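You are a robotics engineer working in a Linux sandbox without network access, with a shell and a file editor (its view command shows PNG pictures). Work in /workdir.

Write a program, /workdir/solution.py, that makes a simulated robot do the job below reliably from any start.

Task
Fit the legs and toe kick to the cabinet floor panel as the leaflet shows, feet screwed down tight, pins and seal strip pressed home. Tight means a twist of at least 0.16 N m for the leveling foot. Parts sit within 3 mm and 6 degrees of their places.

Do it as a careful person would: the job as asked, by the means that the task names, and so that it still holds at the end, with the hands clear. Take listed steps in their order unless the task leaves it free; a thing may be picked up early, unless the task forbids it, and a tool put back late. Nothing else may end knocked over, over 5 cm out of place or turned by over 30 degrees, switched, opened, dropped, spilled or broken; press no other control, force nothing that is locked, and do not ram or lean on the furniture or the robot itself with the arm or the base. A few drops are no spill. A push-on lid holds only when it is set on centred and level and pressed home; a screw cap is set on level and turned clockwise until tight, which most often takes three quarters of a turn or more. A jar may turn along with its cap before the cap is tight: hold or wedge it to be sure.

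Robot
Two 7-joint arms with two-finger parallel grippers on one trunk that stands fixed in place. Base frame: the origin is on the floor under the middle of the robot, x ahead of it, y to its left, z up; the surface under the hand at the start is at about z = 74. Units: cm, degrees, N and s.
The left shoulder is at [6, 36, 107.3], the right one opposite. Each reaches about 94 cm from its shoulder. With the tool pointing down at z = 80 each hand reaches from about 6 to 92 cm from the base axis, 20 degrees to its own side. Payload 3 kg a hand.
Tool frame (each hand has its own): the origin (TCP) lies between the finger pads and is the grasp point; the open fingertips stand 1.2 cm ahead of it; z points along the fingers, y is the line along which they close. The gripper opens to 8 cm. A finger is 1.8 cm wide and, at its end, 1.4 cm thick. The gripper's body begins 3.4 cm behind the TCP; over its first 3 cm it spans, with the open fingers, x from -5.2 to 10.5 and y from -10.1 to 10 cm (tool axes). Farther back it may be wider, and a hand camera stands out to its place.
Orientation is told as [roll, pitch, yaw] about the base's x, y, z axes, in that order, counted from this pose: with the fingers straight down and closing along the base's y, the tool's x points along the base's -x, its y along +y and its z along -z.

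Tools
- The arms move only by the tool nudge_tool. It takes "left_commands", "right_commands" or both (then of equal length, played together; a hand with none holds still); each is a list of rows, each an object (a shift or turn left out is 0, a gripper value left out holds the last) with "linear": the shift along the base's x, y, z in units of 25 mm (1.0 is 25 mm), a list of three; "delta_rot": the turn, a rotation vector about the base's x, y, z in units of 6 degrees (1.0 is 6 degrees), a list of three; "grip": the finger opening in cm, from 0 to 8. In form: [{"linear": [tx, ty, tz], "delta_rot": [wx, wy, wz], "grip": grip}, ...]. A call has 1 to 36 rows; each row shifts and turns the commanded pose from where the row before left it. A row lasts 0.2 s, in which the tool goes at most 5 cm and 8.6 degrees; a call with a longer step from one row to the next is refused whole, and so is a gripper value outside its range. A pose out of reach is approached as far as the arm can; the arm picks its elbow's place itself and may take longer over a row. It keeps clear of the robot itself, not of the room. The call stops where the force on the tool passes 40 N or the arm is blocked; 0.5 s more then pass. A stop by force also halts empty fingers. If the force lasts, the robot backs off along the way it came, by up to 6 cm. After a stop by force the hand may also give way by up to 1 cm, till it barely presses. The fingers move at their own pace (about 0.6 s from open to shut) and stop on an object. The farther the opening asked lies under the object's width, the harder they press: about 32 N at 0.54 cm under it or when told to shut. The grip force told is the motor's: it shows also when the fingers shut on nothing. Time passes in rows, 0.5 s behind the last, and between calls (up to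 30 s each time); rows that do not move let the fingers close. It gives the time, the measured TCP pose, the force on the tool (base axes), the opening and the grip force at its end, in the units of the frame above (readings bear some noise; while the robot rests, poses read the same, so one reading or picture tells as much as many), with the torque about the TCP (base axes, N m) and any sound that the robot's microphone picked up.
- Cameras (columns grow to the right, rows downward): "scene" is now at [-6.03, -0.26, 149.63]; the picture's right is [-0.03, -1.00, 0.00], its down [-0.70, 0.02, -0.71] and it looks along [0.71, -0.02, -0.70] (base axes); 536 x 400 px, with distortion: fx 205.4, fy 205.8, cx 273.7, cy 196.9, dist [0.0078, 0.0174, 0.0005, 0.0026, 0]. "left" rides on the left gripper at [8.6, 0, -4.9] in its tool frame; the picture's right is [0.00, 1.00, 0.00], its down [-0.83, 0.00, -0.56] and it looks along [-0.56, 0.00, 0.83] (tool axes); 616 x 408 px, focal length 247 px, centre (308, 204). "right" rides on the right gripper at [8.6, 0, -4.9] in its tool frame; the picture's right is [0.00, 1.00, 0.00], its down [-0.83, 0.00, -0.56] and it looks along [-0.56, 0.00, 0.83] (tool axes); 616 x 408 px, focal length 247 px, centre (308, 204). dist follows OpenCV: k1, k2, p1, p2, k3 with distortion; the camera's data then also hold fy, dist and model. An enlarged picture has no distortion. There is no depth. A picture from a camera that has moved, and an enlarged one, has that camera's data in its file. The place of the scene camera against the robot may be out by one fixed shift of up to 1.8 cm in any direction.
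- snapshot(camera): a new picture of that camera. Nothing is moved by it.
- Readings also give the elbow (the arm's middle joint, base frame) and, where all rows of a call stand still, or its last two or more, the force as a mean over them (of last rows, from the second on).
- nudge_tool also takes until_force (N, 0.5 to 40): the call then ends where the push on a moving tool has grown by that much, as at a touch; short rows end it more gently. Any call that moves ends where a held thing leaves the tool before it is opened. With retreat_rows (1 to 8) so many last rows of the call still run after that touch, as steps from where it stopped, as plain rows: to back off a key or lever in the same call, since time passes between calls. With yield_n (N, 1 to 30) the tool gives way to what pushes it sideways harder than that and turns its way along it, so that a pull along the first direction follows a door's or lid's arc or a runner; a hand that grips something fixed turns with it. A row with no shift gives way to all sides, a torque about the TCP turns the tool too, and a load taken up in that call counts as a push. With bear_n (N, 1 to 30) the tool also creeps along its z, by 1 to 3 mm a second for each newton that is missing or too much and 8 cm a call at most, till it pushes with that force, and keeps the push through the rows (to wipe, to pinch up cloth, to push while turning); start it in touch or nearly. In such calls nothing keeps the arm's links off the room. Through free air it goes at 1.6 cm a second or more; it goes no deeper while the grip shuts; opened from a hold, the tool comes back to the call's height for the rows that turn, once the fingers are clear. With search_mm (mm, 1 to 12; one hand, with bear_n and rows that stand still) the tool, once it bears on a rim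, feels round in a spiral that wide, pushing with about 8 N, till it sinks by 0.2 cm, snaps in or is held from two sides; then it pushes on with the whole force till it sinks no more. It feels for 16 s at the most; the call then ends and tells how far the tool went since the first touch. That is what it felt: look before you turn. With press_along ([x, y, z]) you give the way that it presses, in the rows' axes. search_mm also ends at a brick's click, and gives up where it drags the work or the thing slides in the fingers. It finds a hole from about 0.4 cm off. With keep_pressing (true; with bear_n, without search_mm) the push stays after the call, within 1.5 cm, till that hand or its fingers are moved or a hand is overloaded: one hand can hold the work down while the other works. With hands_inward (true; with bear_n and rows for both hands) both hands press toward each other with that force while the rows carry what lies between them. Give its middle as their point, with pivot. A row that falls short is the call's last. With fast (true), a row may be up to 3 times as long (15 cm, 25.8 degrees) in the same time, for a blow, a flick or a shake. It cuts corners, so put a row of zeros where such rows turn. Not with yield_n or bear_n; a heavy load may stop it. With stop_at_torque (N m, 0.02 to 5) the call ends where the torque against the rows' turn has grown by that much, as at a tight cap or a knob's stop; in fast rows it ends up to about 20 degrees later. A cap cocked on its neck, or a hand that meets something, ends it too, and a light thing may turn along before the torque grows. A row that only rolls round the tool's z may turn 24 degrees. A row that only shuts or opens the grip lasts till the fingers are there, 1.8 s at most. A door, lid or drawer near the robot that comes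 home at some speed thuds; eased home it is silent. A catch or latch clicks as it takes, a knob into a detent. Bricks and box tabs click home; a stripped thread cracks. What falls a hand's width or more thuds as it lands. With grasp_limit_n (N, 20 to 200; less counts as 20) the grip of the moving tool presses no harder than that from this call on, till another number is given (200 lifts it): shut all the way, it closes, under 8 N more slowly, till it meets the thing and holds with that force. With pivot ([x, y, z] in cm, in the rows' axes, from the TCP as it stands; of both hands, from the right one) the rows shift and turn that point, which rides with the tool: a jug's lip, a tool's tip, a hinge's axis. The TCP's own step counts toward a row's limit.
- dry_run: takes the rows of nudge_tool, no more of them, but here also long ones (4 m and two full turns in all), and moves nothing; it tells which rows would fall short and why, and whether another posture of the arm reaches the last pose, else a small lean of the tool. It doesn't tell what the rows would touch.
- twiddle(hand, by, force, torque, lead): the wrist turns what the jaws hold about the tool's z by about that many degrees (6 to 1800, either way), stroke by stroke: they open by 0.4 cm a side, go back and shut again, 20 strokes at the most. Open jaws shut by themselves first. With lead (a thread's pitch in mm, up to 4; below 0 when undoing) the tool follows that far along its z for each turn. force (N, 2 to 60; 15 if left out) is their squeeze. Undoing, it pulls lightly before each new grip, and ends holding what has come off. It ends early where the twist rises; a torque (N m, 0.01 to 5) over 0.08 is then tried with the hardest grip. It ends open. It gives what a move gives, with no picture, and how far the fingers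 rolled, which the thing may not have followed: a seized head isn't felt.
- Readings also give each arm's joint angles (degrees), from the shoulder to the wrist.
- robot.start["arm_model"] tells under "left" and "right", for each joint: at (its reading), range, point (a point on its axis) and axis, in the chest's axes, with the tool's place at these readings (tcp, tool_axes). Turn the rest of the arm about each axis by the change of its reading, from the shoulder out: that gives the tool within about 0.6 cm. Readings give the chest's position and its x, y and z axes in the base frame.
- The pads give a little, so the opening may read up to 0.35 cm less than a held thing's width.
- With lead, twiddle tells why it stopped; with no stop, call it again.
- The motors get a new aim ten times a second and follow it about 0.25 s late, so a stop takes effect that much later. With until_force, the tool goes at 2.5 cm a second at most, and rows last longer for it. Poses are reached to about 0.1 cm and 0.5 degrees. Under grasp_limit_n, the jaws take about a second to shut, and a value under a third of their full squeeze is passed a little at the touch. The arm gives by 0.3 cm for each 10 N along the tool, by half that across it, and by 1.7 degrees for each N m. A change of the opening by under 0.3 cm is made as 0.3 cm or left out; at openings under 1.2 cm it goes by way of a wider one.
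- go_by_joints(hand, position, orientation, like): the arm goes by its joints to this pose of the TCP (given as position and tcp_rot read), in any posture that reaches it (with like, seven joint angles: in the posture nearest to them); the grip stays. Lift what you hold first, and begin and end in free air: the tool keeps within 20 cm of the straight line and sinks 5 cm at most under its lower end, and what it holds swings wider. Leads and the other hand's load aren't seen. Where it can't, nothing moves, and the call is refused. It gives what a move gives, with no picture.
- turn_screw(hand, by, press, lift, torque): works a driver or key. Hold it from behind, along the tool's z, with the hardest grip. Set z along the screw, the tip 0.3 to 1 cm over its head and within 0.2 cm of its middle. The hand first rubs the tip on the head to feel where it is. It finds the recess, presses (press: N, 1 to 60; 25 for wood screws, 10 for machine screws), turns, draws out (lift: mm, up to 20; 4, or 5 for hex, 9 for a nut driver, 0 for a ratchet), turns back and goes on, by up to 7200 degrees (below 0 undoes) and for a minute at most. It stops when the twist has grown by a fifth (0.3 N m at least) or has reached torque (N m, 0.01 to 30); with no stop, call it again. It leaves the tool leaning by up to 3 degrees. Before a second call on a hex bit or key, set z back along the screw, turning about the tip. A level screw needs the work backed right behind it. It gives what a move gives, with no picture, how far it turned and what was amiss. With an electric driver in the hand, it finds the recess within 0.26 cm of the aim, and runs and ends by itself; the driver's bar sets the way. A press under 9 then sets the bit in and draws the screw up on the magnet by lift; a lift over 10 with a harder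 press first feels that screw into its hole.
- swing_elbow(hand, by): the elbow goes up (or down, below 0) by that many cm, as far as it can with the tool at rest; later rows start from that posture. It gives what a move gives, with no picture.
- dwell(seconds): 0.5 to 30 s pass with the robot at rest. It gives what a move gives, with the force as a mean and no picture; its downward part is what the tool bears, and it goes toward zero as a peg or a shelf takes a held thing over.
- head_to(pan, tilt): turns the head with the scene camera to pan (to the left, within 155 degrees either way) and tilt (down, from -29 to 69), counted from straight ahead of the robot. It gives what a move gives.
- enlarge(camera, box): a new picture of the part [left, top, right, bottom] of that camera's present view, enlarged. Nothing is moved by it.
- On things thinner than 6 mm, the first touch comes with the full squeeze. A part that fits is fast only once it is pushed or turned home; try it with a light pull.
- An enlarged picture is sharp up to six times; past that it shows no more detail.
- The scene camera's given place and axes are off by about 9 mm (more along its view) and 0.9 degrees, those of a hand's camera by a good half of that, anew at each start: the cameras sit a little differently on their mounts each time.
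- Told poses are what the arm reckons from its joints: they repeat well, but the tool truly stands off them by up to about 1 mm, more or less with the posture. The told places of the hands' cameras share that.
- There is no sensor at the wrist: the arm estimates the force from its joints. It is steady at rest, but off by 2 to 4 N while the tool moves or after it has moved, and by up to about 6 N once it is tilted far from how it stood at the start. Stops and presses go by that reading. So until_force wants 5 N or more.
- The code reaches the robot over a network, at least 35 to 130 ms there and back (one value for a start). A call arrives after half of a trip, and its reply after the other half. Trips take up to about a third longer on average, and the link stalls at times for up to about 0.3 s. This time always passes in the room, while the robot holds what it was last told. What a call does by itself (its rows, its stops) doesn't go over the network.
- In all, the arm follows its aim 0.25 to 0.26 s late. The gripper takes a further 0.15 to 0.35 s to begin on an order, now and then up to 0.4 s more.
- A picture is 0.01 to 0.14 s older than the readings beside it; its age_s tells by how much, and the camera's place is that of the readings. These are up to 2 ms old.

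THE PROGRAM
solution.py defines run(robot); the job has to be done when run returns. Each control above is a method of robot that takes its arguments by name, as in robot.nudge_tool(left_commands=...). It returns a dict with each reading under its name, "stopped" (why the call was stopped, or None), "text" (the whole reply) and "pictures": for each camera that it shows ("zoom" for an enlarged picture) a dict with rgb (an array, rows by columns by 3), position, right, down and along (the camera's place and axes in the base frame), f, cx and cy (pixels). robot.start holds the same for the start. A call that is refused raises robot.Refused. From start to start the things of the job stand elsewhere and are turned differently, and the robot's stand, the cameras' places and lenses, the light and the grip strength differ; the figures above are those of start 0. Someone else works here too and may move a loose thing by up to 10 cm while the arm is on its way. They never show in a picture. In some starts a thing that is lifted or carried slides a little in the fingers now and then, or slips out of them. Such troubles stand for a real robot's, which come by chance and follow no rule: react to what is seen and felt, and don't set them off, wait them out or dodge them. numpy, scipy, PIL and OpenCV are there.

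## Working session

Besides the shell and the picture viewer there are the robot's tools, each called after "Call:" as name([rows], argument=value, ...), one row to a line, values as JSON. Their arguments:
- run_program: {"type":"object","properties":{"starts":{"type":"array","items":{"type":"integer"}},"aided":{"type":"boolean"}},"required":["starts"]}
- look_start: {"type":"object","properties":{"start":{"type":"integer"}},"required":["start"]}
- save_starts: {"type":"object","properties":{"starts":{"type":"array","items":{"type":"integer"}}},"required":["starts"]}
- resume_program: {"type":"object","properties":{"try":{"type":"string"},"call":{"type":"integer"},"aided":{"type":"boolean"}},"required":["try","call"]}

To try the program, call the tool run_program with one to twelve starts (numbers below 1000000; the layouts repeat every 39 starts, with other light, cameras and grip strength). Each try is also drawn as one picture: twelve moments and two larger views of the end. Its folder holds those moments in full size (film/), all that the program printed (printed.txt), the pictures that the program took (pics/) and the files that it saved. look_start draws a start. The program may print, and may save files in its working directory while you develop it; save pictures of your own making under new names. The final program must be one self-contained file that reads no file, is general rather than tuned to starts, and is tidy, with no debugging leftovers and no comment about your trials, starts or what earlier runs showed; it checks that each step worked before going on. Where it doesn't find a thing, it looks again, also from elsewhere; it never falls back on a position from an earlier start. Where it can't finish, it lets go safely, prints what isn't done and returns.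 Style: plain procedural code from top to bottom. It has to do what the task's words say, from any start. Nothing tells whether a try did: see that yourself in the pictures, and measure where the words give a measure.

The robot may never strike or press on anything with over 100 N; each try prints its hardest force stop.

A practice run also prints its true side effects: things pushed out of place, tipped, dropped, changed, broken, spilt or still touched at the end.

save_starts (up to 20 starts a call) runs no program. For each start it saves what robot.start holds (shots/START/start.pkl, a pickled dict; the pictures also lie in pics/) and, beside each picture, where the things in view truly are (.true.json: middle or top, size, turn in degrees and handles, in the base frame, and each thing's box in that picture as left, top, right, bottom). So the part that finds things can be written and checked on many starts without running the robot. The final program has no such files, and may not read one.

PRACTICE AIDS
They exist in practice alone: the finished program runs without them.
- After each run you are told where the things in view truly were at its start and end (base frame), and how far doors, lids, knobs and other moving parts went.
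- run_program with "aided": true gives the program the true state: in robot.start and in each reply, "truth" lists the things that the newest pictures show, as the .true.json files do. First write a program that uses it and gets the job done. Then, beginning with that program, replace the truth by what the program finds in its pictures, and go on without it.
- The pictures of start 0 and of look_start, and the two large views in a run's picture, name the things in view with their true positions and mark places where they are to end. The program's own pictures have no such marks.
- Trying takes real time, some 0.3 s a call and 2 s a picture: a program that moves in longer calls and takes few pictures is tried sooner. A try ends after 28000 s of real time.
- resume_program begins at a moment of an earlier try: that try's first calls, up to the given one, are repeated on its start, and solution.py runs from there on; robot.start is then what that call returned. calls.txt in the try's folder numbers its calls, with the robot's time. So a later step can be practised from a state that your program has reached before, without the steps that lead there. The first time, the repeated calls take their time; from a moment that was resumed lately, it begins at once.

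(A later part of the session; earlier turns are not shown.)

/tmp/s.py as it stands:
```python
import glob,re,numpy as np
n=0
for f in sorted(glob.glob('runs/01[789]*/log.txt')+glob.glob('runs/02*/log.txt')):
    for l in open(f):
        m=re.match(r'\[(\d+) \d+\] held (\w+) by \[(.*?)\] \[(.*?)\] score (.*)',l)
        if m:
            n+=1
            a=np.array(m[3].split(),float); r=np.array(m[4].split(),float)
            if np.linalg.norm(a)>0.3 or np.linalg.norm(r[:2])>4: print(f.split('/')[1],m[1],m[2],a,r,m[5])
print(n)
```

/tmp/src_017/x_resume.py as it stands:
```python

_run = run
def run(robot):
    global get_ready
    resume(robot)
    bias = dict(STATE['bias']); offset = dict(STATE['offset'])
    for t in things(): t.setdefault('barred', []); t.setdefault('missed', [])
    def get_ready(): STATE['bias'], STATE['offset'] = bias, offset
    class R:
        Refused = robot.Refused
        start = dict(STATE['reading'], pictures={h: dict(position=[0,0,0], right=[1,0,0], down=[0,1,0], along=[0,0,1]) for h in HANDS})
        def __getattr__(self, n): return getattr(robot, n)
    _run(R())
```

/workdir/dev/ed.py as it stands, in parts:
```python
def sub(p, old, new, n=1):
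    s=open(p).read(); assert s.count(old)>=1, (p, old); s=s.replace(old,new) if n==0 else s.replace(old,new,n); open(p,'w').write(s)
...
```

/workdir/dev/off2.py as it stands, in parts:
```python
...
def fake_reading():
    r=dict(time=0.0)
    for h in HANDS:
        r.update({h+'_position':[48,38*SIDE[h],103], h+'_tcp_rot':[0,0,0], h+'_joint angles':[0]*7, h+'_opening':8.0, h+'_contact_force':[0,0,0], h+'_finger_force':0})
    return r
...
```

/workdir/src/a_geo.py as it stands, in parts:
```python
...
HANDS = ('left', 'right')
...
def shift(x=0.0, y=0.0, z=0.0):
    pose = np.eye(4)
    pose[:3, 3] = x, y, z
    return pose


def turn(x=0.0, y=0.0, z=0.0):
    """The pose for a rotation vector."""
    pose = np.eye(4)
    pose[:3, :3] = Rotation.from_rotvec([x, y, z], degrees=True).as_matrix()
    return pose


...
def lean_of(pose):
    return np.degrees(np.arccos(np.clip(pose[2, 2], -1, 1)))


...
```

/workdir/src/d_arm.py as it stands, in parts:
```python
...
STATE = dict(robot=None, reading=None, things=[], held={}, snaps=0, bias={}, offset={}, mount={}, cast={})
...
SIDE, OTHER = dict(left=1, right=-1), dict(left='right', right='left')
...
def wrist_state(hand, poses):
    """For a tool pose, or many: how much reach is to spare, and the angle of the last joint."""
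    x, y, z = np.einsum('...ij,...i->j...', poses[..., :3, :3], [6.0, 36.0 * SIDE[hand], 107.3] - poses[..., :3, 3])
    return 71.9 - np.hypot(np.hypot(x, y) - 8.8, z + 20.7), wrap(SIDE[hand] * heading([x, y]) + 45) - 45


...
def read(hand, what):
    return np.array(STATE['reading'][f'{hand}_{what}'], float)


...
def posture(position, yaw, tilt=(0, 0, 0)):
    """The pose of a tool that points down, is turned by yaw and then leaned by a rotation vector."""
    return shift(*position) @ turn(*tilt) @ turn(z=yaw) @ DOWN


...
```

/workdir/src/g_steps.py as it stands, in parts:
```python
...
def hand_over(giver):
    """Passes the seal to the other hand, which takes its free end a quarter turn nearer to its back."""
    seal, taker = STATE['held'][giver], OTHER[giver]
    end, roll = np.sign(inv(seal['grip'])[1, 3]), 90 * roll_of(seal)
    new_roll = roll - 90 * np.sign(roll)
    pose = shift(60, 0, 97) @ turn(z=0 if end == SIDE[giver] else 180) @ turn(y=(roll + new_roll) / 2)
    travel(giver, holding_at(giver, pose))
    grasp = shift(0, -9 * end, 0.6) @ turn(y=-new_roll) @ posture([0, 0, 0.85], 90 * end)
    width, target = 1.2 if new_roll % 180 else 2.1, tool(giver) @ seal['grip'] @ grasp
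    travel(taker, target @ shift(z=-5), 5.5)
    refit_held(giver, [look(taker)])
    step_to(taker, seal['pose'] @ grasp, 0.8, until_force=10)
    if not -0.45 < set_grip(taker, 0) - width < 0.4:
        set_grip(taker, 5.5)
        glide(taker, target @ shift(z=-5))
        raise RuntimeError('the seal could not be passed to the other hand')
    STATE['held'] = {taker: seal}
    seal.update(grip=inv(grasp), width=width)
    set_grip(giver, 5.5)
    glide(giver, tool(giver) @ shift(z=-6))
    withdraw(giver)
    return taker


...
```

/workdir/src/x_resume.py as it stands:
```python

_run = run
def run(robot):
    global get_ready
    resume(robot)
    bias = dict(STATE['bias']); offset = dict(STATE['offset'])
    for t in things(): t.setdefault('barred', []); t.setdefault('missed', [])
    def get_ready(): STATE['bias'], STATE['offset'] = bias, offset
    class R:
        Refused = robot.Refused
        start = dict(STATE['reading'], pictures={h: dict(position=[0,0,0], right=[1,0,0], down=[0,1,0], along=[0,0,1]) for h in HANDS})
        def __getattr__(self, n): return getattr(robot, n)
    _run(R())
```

```bash
cd /workdir; cat src/d_arm.py src/f_plan.py
```

```text
# ---------------------------------------------------------------- the hands and the room round them

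STATE = dict(robot=None, reading=None, things=[], held={}, snaps=0, bias={}, offset={}, mount={}, cast={})
DOWN = np.diag([-1.0, 1.0, -1.0, 1.0])
MOUNT = np.array([[0, -0.8266, -0.5628, 8.6], [1, 0, 0, 0], [0, -0.5628, 0.8266, -4.9], [0, 0, 0, 1]])
SIDE, OTHER = dict(left=1, right=-1), dict(left='right', right='left')


def slab(outline, half_width):
    return np.array([[x, y, z] for x, z in outline for y in (-half_width, half_width)], float)


# The hand's body, camera, rear box and wrist in the tool frame, each a little larger than it is.
HAND_BODY = [slab([(-3.0, -3.2), (3.0, -3.2), (3.2, -10), (-3.2, -10)], 10.6),
             slab([(8.55, -4.0), (10.8, -6.5), (9.0, -8.2), (2.8, -9), (2.8, -5)], 2.5),
             slab([(-5.4, -4.3), (-2.8, -4.3), (-2.8, -9), (-5.4, -9)], 2.5),
             np.array([[*p, z] for p in circle(6.7, count=8) for z in (-9.5, -28)])]


def finger_pieces(opening):
    sections = [[(1.2, 0, 1.45), (-1.0, 0, 1.65)], [(-1.0, 0.4, 1.75), (-3.4, 0.3, 2.8)]]
    return [np.array([[x, side * (opening / 2 + y), z] for x in (-0.92, 0.92) for z, *ys in rows for y in ys])
            for side in (-1, 1) for rows in sections]


def surface_of(corners, spacing):
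    """Points spread over those faces of a convex piece of the hand that are not turned to the arm."""
    hull = ConvexHull(corners)
    shares = sorted(((i, j, 24 - i - j) for i in range(25) for j in range(25 - i)), key=np.count_nonzero)
    points = np.einsum('sk,tkd->std', shares, corners[hull.simplices[hull.equations[:, 2] > -0.8]]).reshape(-1, 3) / 24
    return points[np.unique((points / spacing).round(), axis=0, return_index=True)[1]]


BODY_POINTS = np.vstack([surface_of(corners, spacing) for corners, spacing in zip(HAND_BODY, (1.0, 1.0, 1.0, 2.5))])
FINGER_POINTS = np.vstack([surface_of(corners, 0.45) for corners in finger_pieces(1.0)])


def finger_points(opening):
    return FINGER_POINTS + np.multiply.outer((opening - 1) / 2, np.sign(FINGER_POINTS) * [0, 1, 0])


def things(kind=None, **features):
    return [t for t in STATE['things']
            if kind in (None, t['kind']) and all(t.get(name) == value for name, value in features.items())]


def middle_of(thing):
    return apply(thing['pose'], MODELS[thing['kind']]['middle'])


def others(*left_out):
    """All things that stand on the bench, but for those named."""
    return [t for t in things() if t['state'] not in ('held', 'lost') and not any(t is u for u in left_out)]


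def solids_of(standing):
    return [(middle_of(t), MODELS[t['kind']]['radius'], placed_solids(MODELS[t['kind']]['solids'], t['pose']))
            for t in standing]


# The map of the bench: the size of a cell, the place of the first, their number, and safety margins in cells.
CELL, FIRST_CELL, CELLS, MARGINS = 0.15, np.array([35.0, -66.0]), (600, 880), (1, 3, 6, 9)


def cells_of(points):
    return tuple(((points[..., k] - FIRST_CELL[k]) / CELL + 0.5).astype(int).clip(0, CELLS[k] - 1) for k in (0, 1))


def room_of(standing, margins=MARGINS):
    """Maps of how high the bench and these things on it stand, with the things widened by each margin."""
    heights = np.full(CELLS, TABLE, np.float32)
    for thing in standing:
        model = MODELS[thing['kind']]
        for corners, planes in zip(model['pieces'], placed_solids(model['solids'], thing['pose'])):
            box = tuple(slice(cells.min(), cells.max() + 1) for cells in cells_of(apply(thing['pose'], corners)))
            points, upper = FIRST_CELL + CELL * np.moveaxis(np.mgrid[box], 0, -1), planes[:, 2] > -1e-6
            z = -(points @ planes[:, :2].T + planes[:, 3]) / np.where(abs(planes[:, 2]) < 1e-6, 1e-6, planes[:, 2])
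            top = z[..., upper].min(-1)
            heights[box] = np.maximum(heights[box], np.where(top > z[..., ~upper].max(-1), top, 0))
    return np.array([cv2.dilate(heights, cv2.getStructuringElement(cv2.MORPH_ELLIPSE, (2 * k + 1, 2 * k + 1)))
                     for k in margins])


def clearance(poses, points, maps):
    """For each map and pose, how far the points could still sink."""
    points = apply_each(poses, points)
    return (points[..., 2] - maps[(..., *cells_of(points))]).min(-1)


def hand_clearance(poses, opening, room):
    """The same for a hand, whose body keeps a wider margin than its fingers."""
    return np.minimum(clearance(poses, finger_points(opening), room[:-1]), clearance(poses, BODY_POINTS, room[1:]))


def wrist_state(hand, poses):
    """For a tool pose, or many: how much reach is to spare, and the angle of the last joint."""
    x, y, z = np.einsum('...ij,...i->j...', poses[..., :3, :3], [6.0, 36.0 * SIDE[hand], 107.3] - poses[..., :3, 3])
    return 71.9 - np.hypot(np.hypot(x, y) - 8.8, z + 20.7), wrap(SIDE[hand] * heading([x, y]) + 45) - 45


def within_reach(hand, pose, spare):
    """The pose, drawn toward the shoulder until the arm has this much reach to spare."""
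    while wrist_state(hand, pose)[0] < spare and pose[0, 3] > 40:
        pose = shift(*0.2 * unit(np.r_[[6.0, 36.0 * SIDE[hand]] - pose[:2, 3], 0])) @ pose
    return pose


def strain(hand, poses):
    """How near tool poses are to the arm's limits: 0 is easy, and more than 9 cannot be done."""
    reach, roll = wrist_state(hand, poses)
    return (99 * ((reach < 0.15) | (roll < -195) | (roll > 108) | (poses[..., 2, 2] > -0.55))
            + 0.6 * np.maximum(0, 1 - reach / 1.5) + np.maximum(0, abs(roll + 45) - 125) / 40)


# ---------------------------------------------------------------- moving

def call(name, **arguments):
    reply = getattr(STATE['robot'], name)(**arguments)
    if 'left_position' in reply:
        STATE['reading'] = reply
    STATE['snaps'] += 'snap' in str(reply.get('heard'))
    dev_call(name, arguments, reply)  #DEV
    return reply


def read(hand, what):
    return np.array(STATE['reading'][f'{hand}_{what}'], float)


def tool(hand):
    pose = shift(*(read(hand, 'position') + STATE['bias'][hand] + STATE['offset'][hand]))
    pose[:3, :3] = Rotation.from_euler('xyz', read(hand, 'tcp_rot'), degrees=True).as_matrix()
    return pose @ DOWN


def posture(position, yaw, tilt=(0, 0, 0)):
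    """The pose of a tool that points down, is turned by yaw and then leaned by a rotation vector."""
    return shift(*position) @ turn(*tilt) @ turn(z=yaw) @ DOWN


def numbers_of(hand, pose, roll=None):
    """Position, yaw and lean of a tool pose, with the yaw unwound as the last joint's range demands."""
    tilt = unit(np.cross(-UP, pose[:3, 2])) * (180 - lean_of(pose))
    yaw = heading((turn(*-tilt) @ pose @ DOWN)[:3, 0])
    roll = wrist_state(hand, pose)[1] if roll is None else roll
    about = heading(pose[:2, 3] - [6.0, 36.0 * SIDE[hand]]) + SIDE[hand] * roll
    return np.r_[pose[:3, 3], about + wrap(yaw - about), tilt]


def here(hand):
    return numbers_of(hand, tool(hand), read(hand, 'joint angles')[6])


def between(start, end, pace):
    """Poses from one set of numbers to another, a row apart, starting and ending gently."""
    change = end - start
    length = max(norm(change[:3]) / pace, (abs(change[3]) + norm(change[4:])) / 8, 0.1)
    ease = [1 / 3, 2 / 3] if length > 2 and pace > 1 else []
    shares = np.cumsum([*ease, *np.ones(int(np.ceil(length - len(ease)))), *ease[::-1]])
    return [posture(n[:3], n[3], n[4:]) for n in start + np.outer(shares / shares[-1], change)]


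def rows_for(start, poses):
    return [dict(linear=list((b[:3, 3] - a[:3, 3]) / 2.5), delta_rot=list(rotation_of(b @ inv(a)) / 6))
            for a, b in zip([start, *poses], poses)]


def play(hand, rows, **options):
    """Plays rows for one hand and tells why they were stopped, if they were. A lost load raises."""
    start = tool(hand)
    for first in range(0, len(rows), 36):
        stopped = call('nudge_tool', **{f'{hand}_commands': rows[first:first + 36]}, **options)['stopped']
        load = STATE['held'].get(hand)
        if load and ('left the tool' in (stopped or '') or read(hand, 'opening') < load['width'] - 0.6):
            back = (start - tool(hand))[:3, 3]
            load.update(pose=shift(*unit(back) * min(norm(back) / 2, 6)) @ tool(hand) @ load['grip'], state='lost')
            del STATE['held'][hand]
            raise RuntimeError(f"the {load['kind']} slipped out of the fingers")
        if stopped:
            return stopped
    return None


def glide(hand, target, pace=3.5, grip=None, **options):
    """Goes straight to a pose; pace is in cm a row."""
    start = here(hand)
    end = numbers_of(hand, target)
    if abs(wrap(end[3] - start[3])) < 15:
        end[3] = start[3] + wrap(end[3] - start[3])
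    rows = rows_for(tool(hand), [within_reach(hand, pose, 0) for pose in between(start, end, pace)])
    if grip is not None:
        rows[0]['grip'] = grip
    return play(hand, rows, **options)


def error_of(hand, target):
    now = tool(hand)
    return max(norm(target[:3, 3] - now[:3, 3]), 0.2 * norm(rotation_of(target @ inv(now))))


def step_to(hand, target, pace, **options):
    """A short, exact move. Turns smaller than the play in the joints are left out."""
    now = tool(hand)
    if norm(rotation_of(target @ inv(now))) > 0.6:
        return glide(hand, target, pace, **options)
    count = int(np.ceil(norm(target[:3, 3] - now[:3, 3]) / pace + 1e-6))
    return play(hand, [dict(linear=list((target[:3, 3] - now[:3, 3]) / count / 2.5))] * count, **options)


def settle(hand, target, within):
    """Corrects what is left between the tool and a pose near it."""
    for _ in range(2):
        if error_of(hand, target) > within:
            step_to(hand, target, 1.0)
    return error_of(hand, target) < max(2 * within, 0.3)


def set_grip(hand, opening):
    play(hand, [dict(grip=min(float(opening), 8.0))])
    return float(read(hand, 'opening'))


def travel(hand, target, grip=None):
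    """Goes up, across and down to a pose, as low as the things on the bench allow; a load is given room to slide."""
    if wrist_state(hand, target)[0] < -0.1:
        raise RuntimeError(f'the {hand} hand does not reach where it is needed')
    start, end, load = here(hand), numbers_of(hand, target), STATE['held'].get(hand)
    level = max(start[2], end[2], 88 if things(state='lost') and not load else 0)
    across = np.array(between(*(np.r_[n[:2], level, n[3:]] for n in (start, end)), 0.8))
    room = room_of(others(), MARGINS[2:])
    gap = hand_clearance(across, max(read(hand, 'opening'), grip or 0), room).min()
    if load:
        gap = min(gap, clearance(across @ load['grip'], MODELS[load['kind']]['skin'], room[0]).min() - 1)
    level = max(level, min(level + 0.9 - gap, 104))
    over = [np.r_[n[:2], level, n[3:]] for n in (start, end)]
    legs = [between(a, b, 3.5) for a, b in zip([start, *over], [*over, end]) if norm(a - b) > 0.01]
    rows = rows_for(tool(hand), [within_reach(hand, pose, 0) for pose in sum(legs, [])])
    if grip is not None and rows:
        rows[len(legs[0]) if level > start[2] + 0.01 and len(legs) > 1 else 0]['grip'] = grip
    stopped = play(hand, rows)
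    if not settle(hand, target, 0.4):
        raise RuntimeError(f'the {hand} hand did not get where it was sent ({stopped})')


def arm_can(hand, targets):
    """Asks the robot whether the arm can go through these poses from where it is."""
    make_way(hand)
    stops = [here(hand), *(numbers_of(hand, target) for target in targets)]
    numbers = np.vstack([np.linspace(a, b, 9)[1:] for a, b in zip(stops, stops[1:])])
    rows = rows_for(tool(hand), [posture(n[:3], n[3], n[4:]) for n in numbers])
    reply = call('dry_run', **{f'{hand}_commands': rows})
    log('dry', reply['text'])  #DEV
    return f'{hand} hand would fall short' not in reply


def rest_pose(hand):
    return posture([48, 38 * SIDE[hand], 103], 0)


def unwind(hand):
    """Gives an arm whose elbow has wandered off, or has stretched through, its usual posture again."""
    joints = read(hand, 'joint angles')
    if max(abs(joints[[0, 2]])) > 85 or joints[3] < 27:
        log('unwind', hand, joints)  #DEV
        glide(hand, shift(z=max(97 - tool(hand)[2, 3], 1)) @ tool(hand))
        call('go_by_joints', hand=hand, position=list(rest_pose(hand)[:3, 3]), orientation=[0, 0, 0],
             like=[0, -20, 0, 135, 0, 65, 0])


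def withdraw(hand):
    unwind(hand)
    if error_of(hand, rest_pose(hand)) > 3:
        travel(hand, rest_pose(hand))


def make_way(hand):
    """Gets an empty hand ready to work, and the other one out of its way."""
    withdraw(OTHER[hand])
    if hand not in STATE['held']:
        unwind(hand)


# ---------------------------------------------------------------- looking

def camera_of(picture):
    camera = shift(*picture['position'])
    camera[:3, :3] = Rotation.from_matrix(np.array([picture[k] for k in ('right', 'down', 'along')]).T).as_matrix()
    return camera


def look(hand):
    """A view from a hand's camera."""
    picture = call('snapshot', camera=hand)['pictures'][hand]
    told = camera_of(picture)
    if hand not in STATE['cast']:
        colours = cv2.blur(picture['rgb'], (5, 5)).reshape(-1, 3).astype(float)
        STATE['cast'][hand] = np.median(colours[colours[:, 2] >= np.percentile(colours[:, 2], 88)], 0)
    pose = shift(*STATE['offset'][hand]) @ told @ inv(MOUNT)
    fingers = [apply(pose, corners) for corners in finger_pieces(read(hand, 'opening'))]
    view = make_view(picture, pose @ MOUNT @ STATE['mount'][hand], STATE['cast'][hand], fingers)
    view.update(tool=pose, told=told)
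    view['blockers'] += [planes_of(apply(tool(OTHER[hand]), corners))
                         for corners in HAND_BODY + finger_pieces(read(OTHER[hand], 'opening'))]
    for holder, part in STATE['held'].items():
        part['pose'] = tool(holder) @ part['grip']
    dev_view(hand, picture, view)  #DEV
    return view


def viewpoint(hand, point, yaw, pitch, distance):
    """A tool pose from which the camera looks at a point, drawn back as far as the arm's reach demands."""
    pose = posture([0, 0, 0], yaw) @ turn(y=pitch)
    return within_reach(hand, shift(*(point - apply(pose @ MOUNT, [0, 0, distance]))) @ pose, 1.5)


# ---------------------------------------------------------------- choosing a grasp

def directions(*angles):
    return [turn(z=angle)[:3, 0] for angle in angles]


ANY, ENDS = directions(*range(0, 360, 15)), [UP, -UP]
RING = [direction for direction in ANY if abs(direction[1]) > 0.8]

# Where a part may be held: a point in it, its width there, the directions in which the fingers may close,
# and how far ahead of the tool's centre that point may lie. The best come first.
GRASPS = {
    'socket': [((0, 0, 1.6), 4.15, ANY, (0.4, 0.75, 0)), ((0, 0, 0.25), 4.76, directions(90, 270), (0, 0.5))],
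    'pin': [((0, 0, 0.6), 1.5, ANY, (0.8, 0.95)), ((0, 0, 0.95), 1.5, ANY, (0.9, 0, 1.2)),
            ((0, 0, -0.3), 2.95, ENDS, (0.75, 0.95))],
    'leg': [((0, 0, 6.2), 3.2, ANY, (0, 0.6, 0.9)), ((0, 0, 4.6), 3.2, ANY, (0.2, 0.9)),
            ((0, 0, 2.9), 3.2, ANY, (0.2, 0.9)), ((0, 0, 0.9), 2.4, directions(0, 90, 180, 270), (0.4, 0.9)),
            ((0, 0, 3.6), 7.2, ENDS, (0.2, 0.7))],
    'clip': [((0, 0, 0.6), 4.3, RING, (0.85, 1.05, 0)), ((0.575, 0, 0.6), 5.45, directions(0, 180), (0.85, 1.05, 0)),
             ((3.15, 0, 2.4), 2.0, directions(90, 270), (0.3, 0.8)),
             *(((x, y, 0.6), 1.2, ENDS, (0.5,)) for x, y in circle(1.9, start=110, end=250, count=3))],
    'foot': [((0, 0, 0.7), 4.75, ANY, (0.75, 1.0, 0)), ((0, 0, -1.0), 2.0, ANY, (0.4, 0.9)),
             ((0, 0, -0.3), 3.4, ENDS, (0.4,))],
    'board': [((0, 0, 7.2), 1.6, directions(0, 180), (0.2, 0.6, 0.9))],
    'seal': [((0, y, 0.6), 2.1, directions(0, 180), (0.85, 1.1, 1.35)) for y in (0, 3, -3)],
    'seal end': [((0, y, 0.6), width, closings, (0.85, 1.1)) for y in (9, -9, 12, -12)
                 for width, closings in ((2.1, directions(0, 180)), (1.2, ENDS))],
}
PITCHES = np.array([turn(y=pitch) for pitch in range(0, 360, 5)])
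HOVER = 4.5


def grasps_of(kind, pose):
    """All ways to hold a part that lies in this pose: their costs, tool poses in the part's frame, and widths."""
    up, found = pose[2, :3], []
    levelling = turn(z=wrap(heading(up), 15) if abs(up[2]) < 0.99 else 0)
    for rank, (centre, width, closings, depths) in enumerate(GRASPS[kind]):
        offsets = [(0.2 * k + abs(aside), shift(aside, 0, -depth))
                   for k, depth in enumerate(depths) for aside in (0, 0.45, -0.45)]
        for closing in apply(levelling, closings) if len(closings) > 4 else closings:
            ahead = np.eye(3)[0] if closings is ENDS else -UP
            upright = shift(*centre)
            upright[:3, :3] = np.c_[np.cross(closing, ahead), closing, ahead]
            turned = upright @ PITCHES
            found += [(0.4 * rank + cost, grasp @ offset, width)
                      for grasp in turned[slant(pose @ turned) < 9] for cost, offset in offsets]
    return [np.array(column) for column in zip(*found)]


def slant(poses):
    """What it costs that the tool leans and that its fingers do not close level; more than 9 will not do."""
    side, ahead = abs(poses[..., 2, 1]), -poses[..., 2, 2]
    lean = np.degrees(np.arccos(ahead.clip(-1, 1)))
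    return lean / 50 + 0.08 * (lean > 3) + 2 * side + 99 * ((side > 0.58) | (lean > 56))


def hindrance(hand, poses, opening, room):
    """What it costs to come down to tool poses with the fingers this far open; more than 9 cannot be done."""
    cost = np.maximum(strain(hand, poses), strain(hand, shift(z=HOVER) @ poses))
    cost += 99 * (clearance(poses, np.vstack(HAND_BODY), room[1]) < 0.1)
    free = cost < 9
    cost[free] += [99, 0.4, 0.4] @ (hand_clearance(poses[free], (opening + 0 * cost)[free], room) < 0.1)
    return cost


def penalties(part, poses):
    """What it costs to try tool poses like those that have not worked with this part."""
    return sum(cost * np.maximum(0, 1 - norm((poses - other) * [1, 1, 1, 0.15], axis=(1, 2)))
               for other, cost in part['barred'])


def shuts_freely(kind, grasps, widths):
    """Whether the fingers can shut to these widths without meeting another portion of the part."""
    points = apply_each(grasps, finger_points(widths + 0.3))
    return np.all([(points @ planes[:, :3].T + planes[:, 3]).max(-1).min(-1) > 0.06
                   for planes in MODELS[kind]['solids']], 0)


def in_batches(costs, size, best):
    """Yields the indices of costs, the lowest first, for as long as they can still beat the best move."""
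    order = np.argsort(costs)
    for first in range(0, len(order), size):
        batch = order[first:first + size]
        if costs[batch[0]] >= best['cost'] - 0.02:
            return
        yield batch[costs[batch] < best['cost']]


def best_move(hand, part, pose, goals, room):
    """The cheapest grasp and goal (cost, pose) with which a part that lies in this pose can be taken and put there."""
    kind, best = part['kind'], dict(cost=9.0)
    extras, ends = (np.array(column) for column in zip(*goals))
    around = np.maximum(room, room_of([dict(kind=kind, pose=pose)], MARGINS[:1]))
    costs, grasps, widths = grasps_of(part['holds'], pose)
    starts = pose @ grasps
    rolls = wrist_state(hand, starts)[1]
    costs += slant(starts) + penalties(part, starts) + abs(rolls - read(hand, 'joint angles')[6]) / 700
    attitudes = ends[np.unique(ends[:, 2, :3].round(2), axis=0, return_index=True)[1]]
    least = costs + strain(hand, starts) + np.min([slant(end @ grasps) for end in attitudes], 0)
    for batch in in_batches(least, 48, best):
        openings = np.minimum(widths[batch] + [[1.4], [0.8]], 8.0)
        ways = np.array([hindrance(hand, starts[batch], opening, around) for opening in openings]) + [[0], [0.5]]
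        picks = costs[batch] + ways.min(0) + 99 * ~shuts_freely(kind, grasps[batch], widths[batch])
        tools = ends @ grasps[batch, None]
        totals = picks[:, None] + extras + slant(tools) + abs(wrist_state(hand, tools)[1] - rolls[batch, None]) / 500
        totals += 99 * (strain(hand, tools) > 9) + 3 * np.maximum(0, -tools[..., 2, 0] - 0.42)
        for pairs in in_batches(totals.ravel(), 64, best):
            rows, columns = np.unravel_index(pairs, totals.shape)
            full = totals[rows, columns] + hindrance(hand, tools[rows, columns], widths[batch[rows]] + 0.8, room)
            row, index = rows[full.argmin()], columns[full.argmin()]
            if full.min() < best['cost']:
                best.update(cost=full.min(), hand=hand, grasp=grasps[batch[row]], width=widths[batch[row]],
                            opening=openings[ways[:, row].argmin(), row], goal=ends[index], index=index)
    return best if 'hand' in best else None
```

```bash
cd /workdir; cat dev/off2.py | head -60; cat dev/ed.py; cat dev/build.py; sed -n '/^\[96 /,/^\[124 /p' runs/021_start1/log.txt | cut -c1-200
```

```text
# offline: all sources + checkpoint + fake reading
import sys, glob, os, pickle
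os.chdir('/tmp')
for n in ('a_geo','b_vis','c_search','d_arm','e_find','f_plan','g_steps','dev_hooks','h_main'):
    exec(compile(open('/workdir/src/%s.py'%n).read(), '/workdir/src/%s.py'%n, 'exec'), globals())
DEV['log']=sys.stdout; DEV['save']=False
def fake_reading():
    r=dict(time=0.0)
    for h in HANDS:
        r.update({h+'_position':[48,38*SIDE[h],103], h+'_tcp_rot':[0,0,0], h+'_joint angles':[0]*7, h+'_opening':8.0, h+'_contact_force':[0,0,0], h+'_finger_force':0})
    return r
def load_cp(path):
    s,n=pickle.load(open('/workdir/runs/'+path,'rb')); STATE.update(s); STATE['reading']=fake_reading()
def loadv(run, n):
    d=pickle.load(open('/workdir/runs/%s/v%03d.pkl'%(run,n),'rb')); p=dict(d['picture']); p['rgb']=cv2.imdecode(p['rgb'],1)
    v=make_view(p,d['camera'],d['cast'],d['fingers']); v.update(raw=p['rgb'],tool=d['tool'],told=d['told'],truth=d['truth'],things=d['things']); return v
def overlay(v, items, size=420, label=''):
    us = [contour(MODELS[k], T, v) for k,T in items]
    allp = np.vstack([u[1] for u in us])
    if len(allp)==0: return np.zeros((size,size,3),np.uint8)
    c = (allp.min(0)+allp.max(0))/2; h = (allp.max(0)-allp.min(0)).max()/2*1.15+4
    s = size/(2*h); A = np.array([[s,0,size/2-s*c[0]],[0,s,size/2-s*c[1]]])
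    im = cv2.warpAffine(v['raw'], A, (size,size), flags=cv2.INTER_CUBIC)
    im = (255*(im/255.)**0.6).astype(np.uint8)
    for P,uv,n,w,rim in us:
        for q,r in zip(uv,rim):
            cv2.circle(im, tuple(np.rint((A@[*q,1])*8).astype(int)), 8, (0,255,0) if r else (0,200,255), -1, cv2.LINE_AA, 3)
    cv2.putText(im,label,(3,14),0,0.45,(255,0,255),1)
    return im
def tile(ims, cols, out='/tmp/m.png'):
    h = max(i.shape[0] for i in ims); w = max(i.shape[1] for i in ims)
    M = np.zeros((h*((len(ims)+cols-1)//cols), w*cols, 3), np.uint8)
    for k,i in enumerate(ims): M[k//cols*h:k//cols*h+i.shape[0], k%cols*w:k%cols*w+i.shape[1]] = i
    cv2.imwrite(out, M[...,::-1])
import re
def vid(run, call):
    for l in open('/workdir/runs/%s/log.txt'%run):
        m=re.match(r'\[(\d+) \d+\]\s+view (\d+)',l)
        if m and int(m[1])==call: return int(m[2])
def sub(p, old, new, n=1):
    s=open(p).read(); assert s.count(old)>=1, (p, old); s=s.replace(old,new) if n==0 else s.replace(old,new,n); open(p,'w').write(s)
def between(p, a, b, new):
    s=open(p).read(); i=s.index(a); j=s.index(b,i); open(p,'w').write(s[:i]+new+s[j:])
A,B,C,D,E_,F,G,H=['/workdir/src/%s.py'%n for n in ('a_geo','b_vis','c_search','d_arm','e_find','f_plan','g_steps','h_main')]
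import sys, re, os, base64
# usage: build.py main_file [final] [resume=runs/xxx/cp_name.pkl]
order = ['a_geo', 'b_vis', 'c_search', 'd_arm', 'e_find', 'f_plan', 'g_steps']
text = ''.join(open('/workdir/src/%s.py' % n).read() for n in order)
final = 'final' in sys.argv
if not final: text += open('/workdir/src/dev_hooks.py').read()
for n in sys.argv[1:]:
    if n.startswith('resume='):
        import pickle
        data = open('/workdir/' + n[7:], 'rb').read(); print('resume at call', pickle.loads(data)[1])
        text += '\nRESUME = %r\n' % base64.b64encode(data).decode() + open('/workdir/src/x_resume.py').read()
    elif n != 'final': text += open('/workdir/src/%s.py' % n).read()
if final: text = ''.join(l for l in text.splitlines(True) if not l.rstrip().endswith('#DEV'))
open('/workdir/solution.py', 'w').write(text)
compile(text, 'solution.py', 'exec'); print(len(text.splitlines()), 'lines')
[96 287]     view 33 left 247.0
[96 287] held seal by [-0.007  0.033  0.078] [-1.5 -0.3 -1. ] score 0.652
[97 290]     . l 6 {'until_force': 10} [58.67  8.94 97.57] [ 43.6   1.  -89.8] F [2.1 0.7 0.5] g 5.5 0.1 q [-41  22  71 131 -97  35  14] 
[98 291]     . l 1  [58.66  8.96 97.57] [ 43.6   1.  -89.8] F [2.1 0.8 0.6] g 1.2 33.1 q [-41  22  71 131 -97  35  14] 
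[99 292]     . r 1  [ 60.08 -12.    97.16] [45.1  0.  90.3] F [ 1.3  2.1 -0.1] g 5.53 0.0 q [ -8  50  41  70  -8 110 -57] 
[100 294]     . r 2  [ 64.26 -11.94 101.44] [45.  -0.1 90.4] F [0.6 1.7 0.6] g 5.53 0.0 q [  4  63  38  37 -11 128 -58] 
[101 298]     . r 20  [ 47.95 -37.99 103.01] [ 0.2  0.2 -0.3] F [0.4 0.4 0.2] g 5.53 0.1 q [-32 -22  28 145  13  55 -12] 
[102 302]     . l 15  [60.18  8.93 98.01] [-45.2  -0.1 -89.8] F [-2.9  1.   3.1] g 1.2 33.2 q [-13  64  64  63 -23 115 -44] 
[103 307]     . r 20  [ 55.51  -9.11 101.51] [-44.8  -0.3  90.3] F [ 0.   1.6 -1.5] g 5.53 0.2 q [-58 -25  86 145 -20  -2 -33] 
[104 307]     view 34 right 247.0
[104 307] held seal by [0.019 0.078 0.216] [-0.5 -0.5  0.7] score 0.83
[105 309]     . r 7 {'until_force': 10} [58.83 -8.98 98.14] [-45.2   1.4  90.1] F [-0.3  0.9 -1.3] g 5.53 0.1 q [-77 -30 103 140 -20  -6 -32] 
[106 311]     . r 1  [58.82 -8.97 98.09] [-45.2   1.3  90.1] F [ 0.6  0.7 -1.9] g 2.12 32.9 q [-77 -30 103 140 -20  -6 -32] 
[107 313]     . l 1  [60.17  8.94 98.  ] [-45.2  -0.1 -89.8] F [-1.8  0.8  3.1] g 5.5 0.0 q [-13  64  64  63 -23 115 -44] 
[108 314]     . l 2  [ 63.44   9.5  102.21] [-45.2  -0.2 -89.6] F [-2.9  0.2  2.9] g 5.5 0.2 q [  1  68  59  33 -25 130 -50] 
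[109 319]     . l 20  [ 47.95  37.99 103.04] [-0.2  0.1  0. ] F [1.2 0.4 0.4] g 5.5 0.1 q [-124   35  124  144  -32   62   22] 
[110 320]     . r 2 {'until_force': 15} [ 58.84  -9.04 100.09] [-45.2   1.4  90.1] F [ 0.3  0.5 -1.5] g 2.12 33.0 q [-73 -27  99 140 -21  -3 -33] 
[111 326]     . r 28  [ 81.28 -28.9   77.98] [ -0.2   0.2 177.8] F [ 0.5  0.  -1.7] g 2.12 32.7 q [-149  -69  139   66   46   60 -191] 
[112 329]     . r 10 {'until_force': 7} [ 81.28 -28.87  75.81] [ -0.2   0.2 177.8] F [ 0.9  0.3 -0.5] g 2.12 32.6 q [-150  -72  139   65   46   59 -191] {'stopped': 'stopped in row 10 (right hand): FO
[113 330]     . r 1  [ 81.28 -28.9   75.8 ] [ -0.2  -0.2 177.8] F [0.2 0.1 0. ] g 3.02 0.1 q [-150  -72  139   64   46   60 -191] 
[114 332]     . r 5  [ 81.29 -28.93  80.31] [ -0.2  -0.2 177.8] F [ 0.5  1.1 -1.7] g 3.02 0.2 q [-148  -67  137   67   45   62 -191] 
[114 332] unwind left [-123.6   34.5  124.   143.9  -32.    61.6   22.4]
[115 333]     . l 1  [ 47.92  38.01 104.04] [-0.2  0.2  0. ] F [1.3 1.2 0.5] g 5.5 0.0 q [-124   35  125  143  -32   63   22] 
[116 337] unwind right [-148.4  -67.3  137.3   66.9   45.4   62.1 -191.2]
[117 339]     . r 7  [ 81.26 -28.89  97.05] [ -0.3  -0.2 177.8] F [ 1.6  0.7 -1.1] g 3.02 0.0 q [-146  -55  130   65   40   76 -189] 
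[119 348]     . r 14  [ 66.81 -28.51  91.79] [-0.1  0.1  0. ] F [ 0.9  0.2 -0.5] g 8.0 0.0 q [ -5  22  12 113  -7  46  11] 
[120 348]     view 35 right 247.0
[121 351]     . r 14  [ 71.61 -31.07  92.54] [ 0.   9.7 75.1] F [ 0.7 -0.5 -0.9] g 8.0 0.0 q [-10  31  19  98 -22  58 -56] 
[122 351]     view 36 right 247.0
[123 356]     . r 20  [ 68.79 -24.32  91.77] [  0.    0.1 -50.2] F [ 0.5  0.2 -1.1] g 8.0 0.2 q [  8  26   3 107  -2  48  62] 
[124 356]     view 37 right 247.0
```

```bash
cd /workdir; cat > /tmp/t.py <<'E'
exec(open('/workdir/dev/off2.py').read())
STATE['reading']=fake_reading()
for x,z,extra in ((60,97,0),(60,97,-10),(60,97,-15),(58,97,-10),(58,95,-12),(60,94,-12)):
    out=[]
    for giver in HANDS:
      taker=OTHER[giver]
      for end in (1,-1):
        for roll in (180,90,-90,0,-180):
            new_roll = roll - 90*np.sign(roll)
            pose = shift(x,0,z)@turn(y=extra)@turn(z=0 if end==SIDE[giver] else 180)@turn(y=(roll+new_roll)/2)
            g = shift(0,9*end,0.6)@turn(y=-roll)@posture([0,0,0.85],-90*end)
            t = shift(0,-9*end,0.6)@turn(y=-new_roll)@posture([0,0,0.85],90*end)
            out.append((wrist_state(giver,pose@g@shift(z=-6))[0], wrist_state(taker,pose@t@shift(z=-5))[0], 180-lean_of(pose@g), 180-lean_of(pose@t)))
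    out=np.array(out); print(x,z,extra,out.min(0),out.max(0))
E
python3 /tmp/t.py
```

```text
60 97 0 [-1.    -0.989  0.     0.   ] [34.725 34.912 45.    45.   ]
60 97 -10 [ 2.788  2.712 10.    10.   ] [36.881 36.915 55.    55.   ]
60 97 -15 [ 4.809  4.688 15.    15.   ] [37.677 37.625 60.    60.   ]
58 97 -10 [ 4.607  4.535 10.    10.   ] [38.491 38.528 55.    55.   ]
58 95 -12 [ 5.891  5.782 12.    12.   ] [38.832 38.796 57.    57.   ]
60 94 -12 [ 4.288  4.164 12.    12.   ] [37.166 37.11  57.    57.   ]
```

```bash
cd /workdir; cat > /tmp/e.py <<'E'
exec(open('/workdir/dev/ed.py').read())
sub(G, "    pose = shift(60, 0, 97) @ turn(z=0 if end == SIDE[giver] else 180) @ turn(y=(roll + new_roll) / 2)\n",
 "    pose = shift(60, 0, 97) @ turn(y=-10) @ turn(z=0 if end == SIDE[giver] else 180) @ turn(y=(roll + new_roll) / 2)\n")
E
python3 /tmp/e.py; python3 dev/build.py h_main x_seal; cat src/e_find.py
```

```text
1939 lines


def add(kind, pose, state='loose'):
    STATE['things'].append(dict(kind=kind, pose=pose, home=pose, state=state, holds=kind, barred=[], missed=[]))
    return STATE['things'][-1]


def standing_poses(kind, level, yaws):
    return [shift(z=level) @ turn(z=yaw) @ resting(kind, (0, 0, -1)) for yaw in yaws]


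def search_panel(view):
    poses = standing_poses('panel', TABLE, np.arange(-30, 31, 2.0))
    fits = [fit('panel', pose, [view], [0.5, 0.5, 0.6, 0.6, 0.6, 1])
            for pose in guesses('panel', [view], (52, 90, -18, 18), poses, 8)]
    return max(fits, key=lambda f: f[1], default=(None, 0.0))


def calibrate(hand):
    """Finds how the camera truly sits on the hand, from views of the panel at several turns of the wrist."""
    marks = np.array([[x, y, 0] for x, y in BIG_HOLES])
    for spot in ([60, 6], [68, 14], [54, -4]):
        travel(hand, posture([spot[0], spot[1] * SIDE[hand], 99], 0), 8)
        STATE['cast'].pop(hand, None)
        view = look(hand)
        panel, score = search_panel(view)
        log('panel first', score)  #DEV
        if score < 0.5:
            continue
        seen = [(view['told'], apply(inv(view['camera']) @ panel, marks))]
        values = np.r_[np.zeros(6), panel[:3, 3] - STATE['offset'][hand], heading(panel[:3, 0])]

        def misfit(v):
            mount, holes = shift(*v[:3]) @ turn(*v[3:6]), apply(shift(*v[6:9]) @ turn(z=v[9]), marks)
            return np.r_[np.ravel([apply(told @ mount, points) - holes for told, points in seen]), 0.05 * v[:6]]

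        for yaw, pitch in ((45, 0), (0, -18), (-70, 0), (-95, 30), (-160, 28), (-160, 0)):
            aim = panel[:3, 3] + [-3, 2 * SIDE[hand], 0]
            travel(hand, viewpoint(hand, aim, yaw * SIDE[hand], pitch, 28))
            view = look(hand)
            pose, score = fit('panel', panel, [view], [0.5, 0.5, 0.4, 0.5, 0.5, 0.7])
            log('panel view', yaw, pitch, round(score, 2), read(hand, 'joint angles'))  #DEV
            if score > 0.45:
                seen.append((view['told'], apply(inv(view['camera']) @ pose, marks)))
                values = least_squares(misfit, values, loss='soft_l1', f_scale=0.05).x
                STATE['mount'][hand] = shift(*values[:3]) @ turn(*values[3:6])
                panel = shift(*(values[6:9] + STATE['offset'][hand])) @ turn(z=values[9])
        errors = abs(misfit(values)[:-6]).reshape(len(seen), -1).mean(1)
        log('calibration', hand, values, errors)  #DEV
        if (errors < 0.13).sum() >= 6:
            known = things('panel') or [add('panel', shift(z=TABLE + 1.8 - panel[2, 3]) @ panel, 'fixed')]
            offset = known[0]['pose'][:3, 3] - values[6:9]
            STATE['offset'][hand] = offset if norm(offset[:2]) < 0.8 else offset * UP
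            return
    raise RuntimeError('the panel was not found')


def blockers_for(*parts):
    """The other things that can hide these parts."""
    return solids_of([t for t in things() if t['state'] != 'lost' and not any(t is part for part in parts)])


def overlaps(kind, pose, standing):
    """Whether a part at this pose would take up room that another part has."""
    points = apply(pose, 0.8 * MODELS[kind]['skin'] + 0.2 * MODELS[kind]['middle'])
    return any(((planes[:, :3] @ points.T + planes[:, 3:]).max(0) < 0).mean() > 0.12
               for t in standing if t['kind'] in GRASPS and t['state'] != 'lost'
               for planes in placed_solids([planes_of(MODELS[t['kind']]['corners'])], t['pose']))


def discover(kind, views, region, poses, wanted, tilt=0.3):
    """Looks for parts of a kind that are not yet known, and adds up to so many of them."""
    doubt = [0.25, 0.25, 0.07 + 0.03 * tilt, tilt, tilt, max(min(15 / MODELS[kind]['radius'], 5), tilt)]
    trials = [pose for pose in guesses(kind, views, region, poses, 60) if not overlaps(kind, pose, things())]
    found = []
    while trials and len(found) < wanted:
        blockers = blockers_for()
        fits = sorted((fit(kind, pose, views, doubt, blockers) for pose in trials[:14]), key=lambda f: -f[1])
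        pose, score = max([fit(kind, pose, views, doubt, blockers) for pose, _ in fits[:3]] + fits[:1],
                          key=lambda f: f[1])
        log('discover', kind, desc(pose), score, len(trials))  #DEV
        if score < SURE or overlaps(kind, pose, things()):
            trials = trials[14:]
            continue
        pose = right_way_round(pose, views, blockers) if kind == 'board' else pose
        middle = apply(pose, MODELS[kind]['middle']) - apply(level_pose(pose), MODELS[kind]['middle'])
        found.append(add(kind, shift(*middle[:2], poses[0][2, 3] - pose[2, 3]) @ level_pose(pose)))
        trials = [pose for pose in trials if not overlaps(kind, pose, found)]
    return found


SURE = 0.4


def views_of(hand, point, turns, distance=31):
    views = []
    make_way(hand)
    for ahead, yaw, pitch in turns:
        pose = viewpoint(hand, point + [ahead, 0, 0], yaw * SIDE[hand], pitch, distance)
        travel(hand, pose, None if hand in STATE['held'] else 8)
        views.append(look(hand))
    return views


# For each hand: its kinds of part, how many, how high their lowest points stand, and their likely turns.
STOCK = dict(left=[('socket', 4, 1.5, range(0, 360, 12)), ('pin', 4, 0.8, [0]), ('leg', 4, 0, range(0, 90, 15))],
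             right=[('foot', 4, 0.6, [0]), ('clip', 2, 0, range(0, 360, 12)),
                    ('seal', 1, 0, np.arange(66, 115, 1.5)), ('board', 1, 0.6, np.arange(66, 115, 1.5))])


def survey(hand):
    """Finds the parts on one hand's side of the bench, and what they stand in; gives the views."""
    side, views = SIDE[hand], []
    for turns in ([(-8, 0, 0), (8, 0, 0), (0, -100, 10)], [(-4, 50, 0), (6, -150, 25)],
                  [(-8, -60, 0), (12, -30, -15)]):
        views += views_of(hand, np.array([74, 31 * side, TABLE + 2]), turns)
        for kind, count, height, yaws in STOCK[hand]:
            if len(things(kind)) < count:
                discover(kind, views[-3:], (48, 102, *sorted([8 * side, 52 * side])),
                         standing_poses(kind, TABLE + height, yaws), count - len(things(kind)))
        for view in views:
            view['cache'].clear()
        if all(len(things(kind)) == count for kind, count, _, _ in STOCK[hand]):
            return views
    for kind, count, _, _ in STOCK[hand]:
        if not things(kind):
            raise RuntimeError(f'no {kind} was found')
        for _ in range(count - len(things(kind))):
            add(kind, shift(74, 31 * side, TABLE), 'lost')
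    return views


def note_fixtures(views):
    """Adds the trays and the board's rest, which lie under their parts, and the leaflet on its stand."""
    sockets, feet = [np.array([t['pose'][:3, 3] for t in things(kind, state='loose')]) * [1, 1, 0]
                     for kind in ('socket', 'foot')]
    across = np.mean([t['pose'][:3, 1] for t in things('socket', state='loose')], 0)
    add('socket tray', shift(*sockets.mean(0)) @ turn(z=heading(across)) @ shift(2.8, -1.15, TABLE), 'fixed')
    spokes = feet - feet.mean(0)
    yaw = np.degrees(np.angle(-((spokes[:, 0] + 1j * spokes[:, 1]) ** 4).sum())) / 4
    add('foot tray', shift(*feet.mean(0)) @ turn(z=yaw) @ shift(z=TABLE), 'fixed')
    add('rest', things('board')[0]['pose'] @ shift(z=-0.6), 'fixed')
    poses = [shift(z=TABLE) @ turn(z=yaw) @ resting('leaflet', (0, -1, 0)) for yaw in np.arange(-20, 21, 2.0)]
    fits = [fit('leaflet', pose, views, [0.5, 0.5, 0.1, 0.1, 0.5, 1], blockers_for())
            for pose in guesses('leaflet', views, (92, 112, -25, 25), poses, 10)]
    log('leaflet', [(desc(p), round(s, 2)) for p, s in sorted(fits, key=lambda f: -f[1])[:2]])  #DEV
    if fits:
        add('leaflet', max(fits, key=lambda f: f[1])[0], 'fixed')
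```

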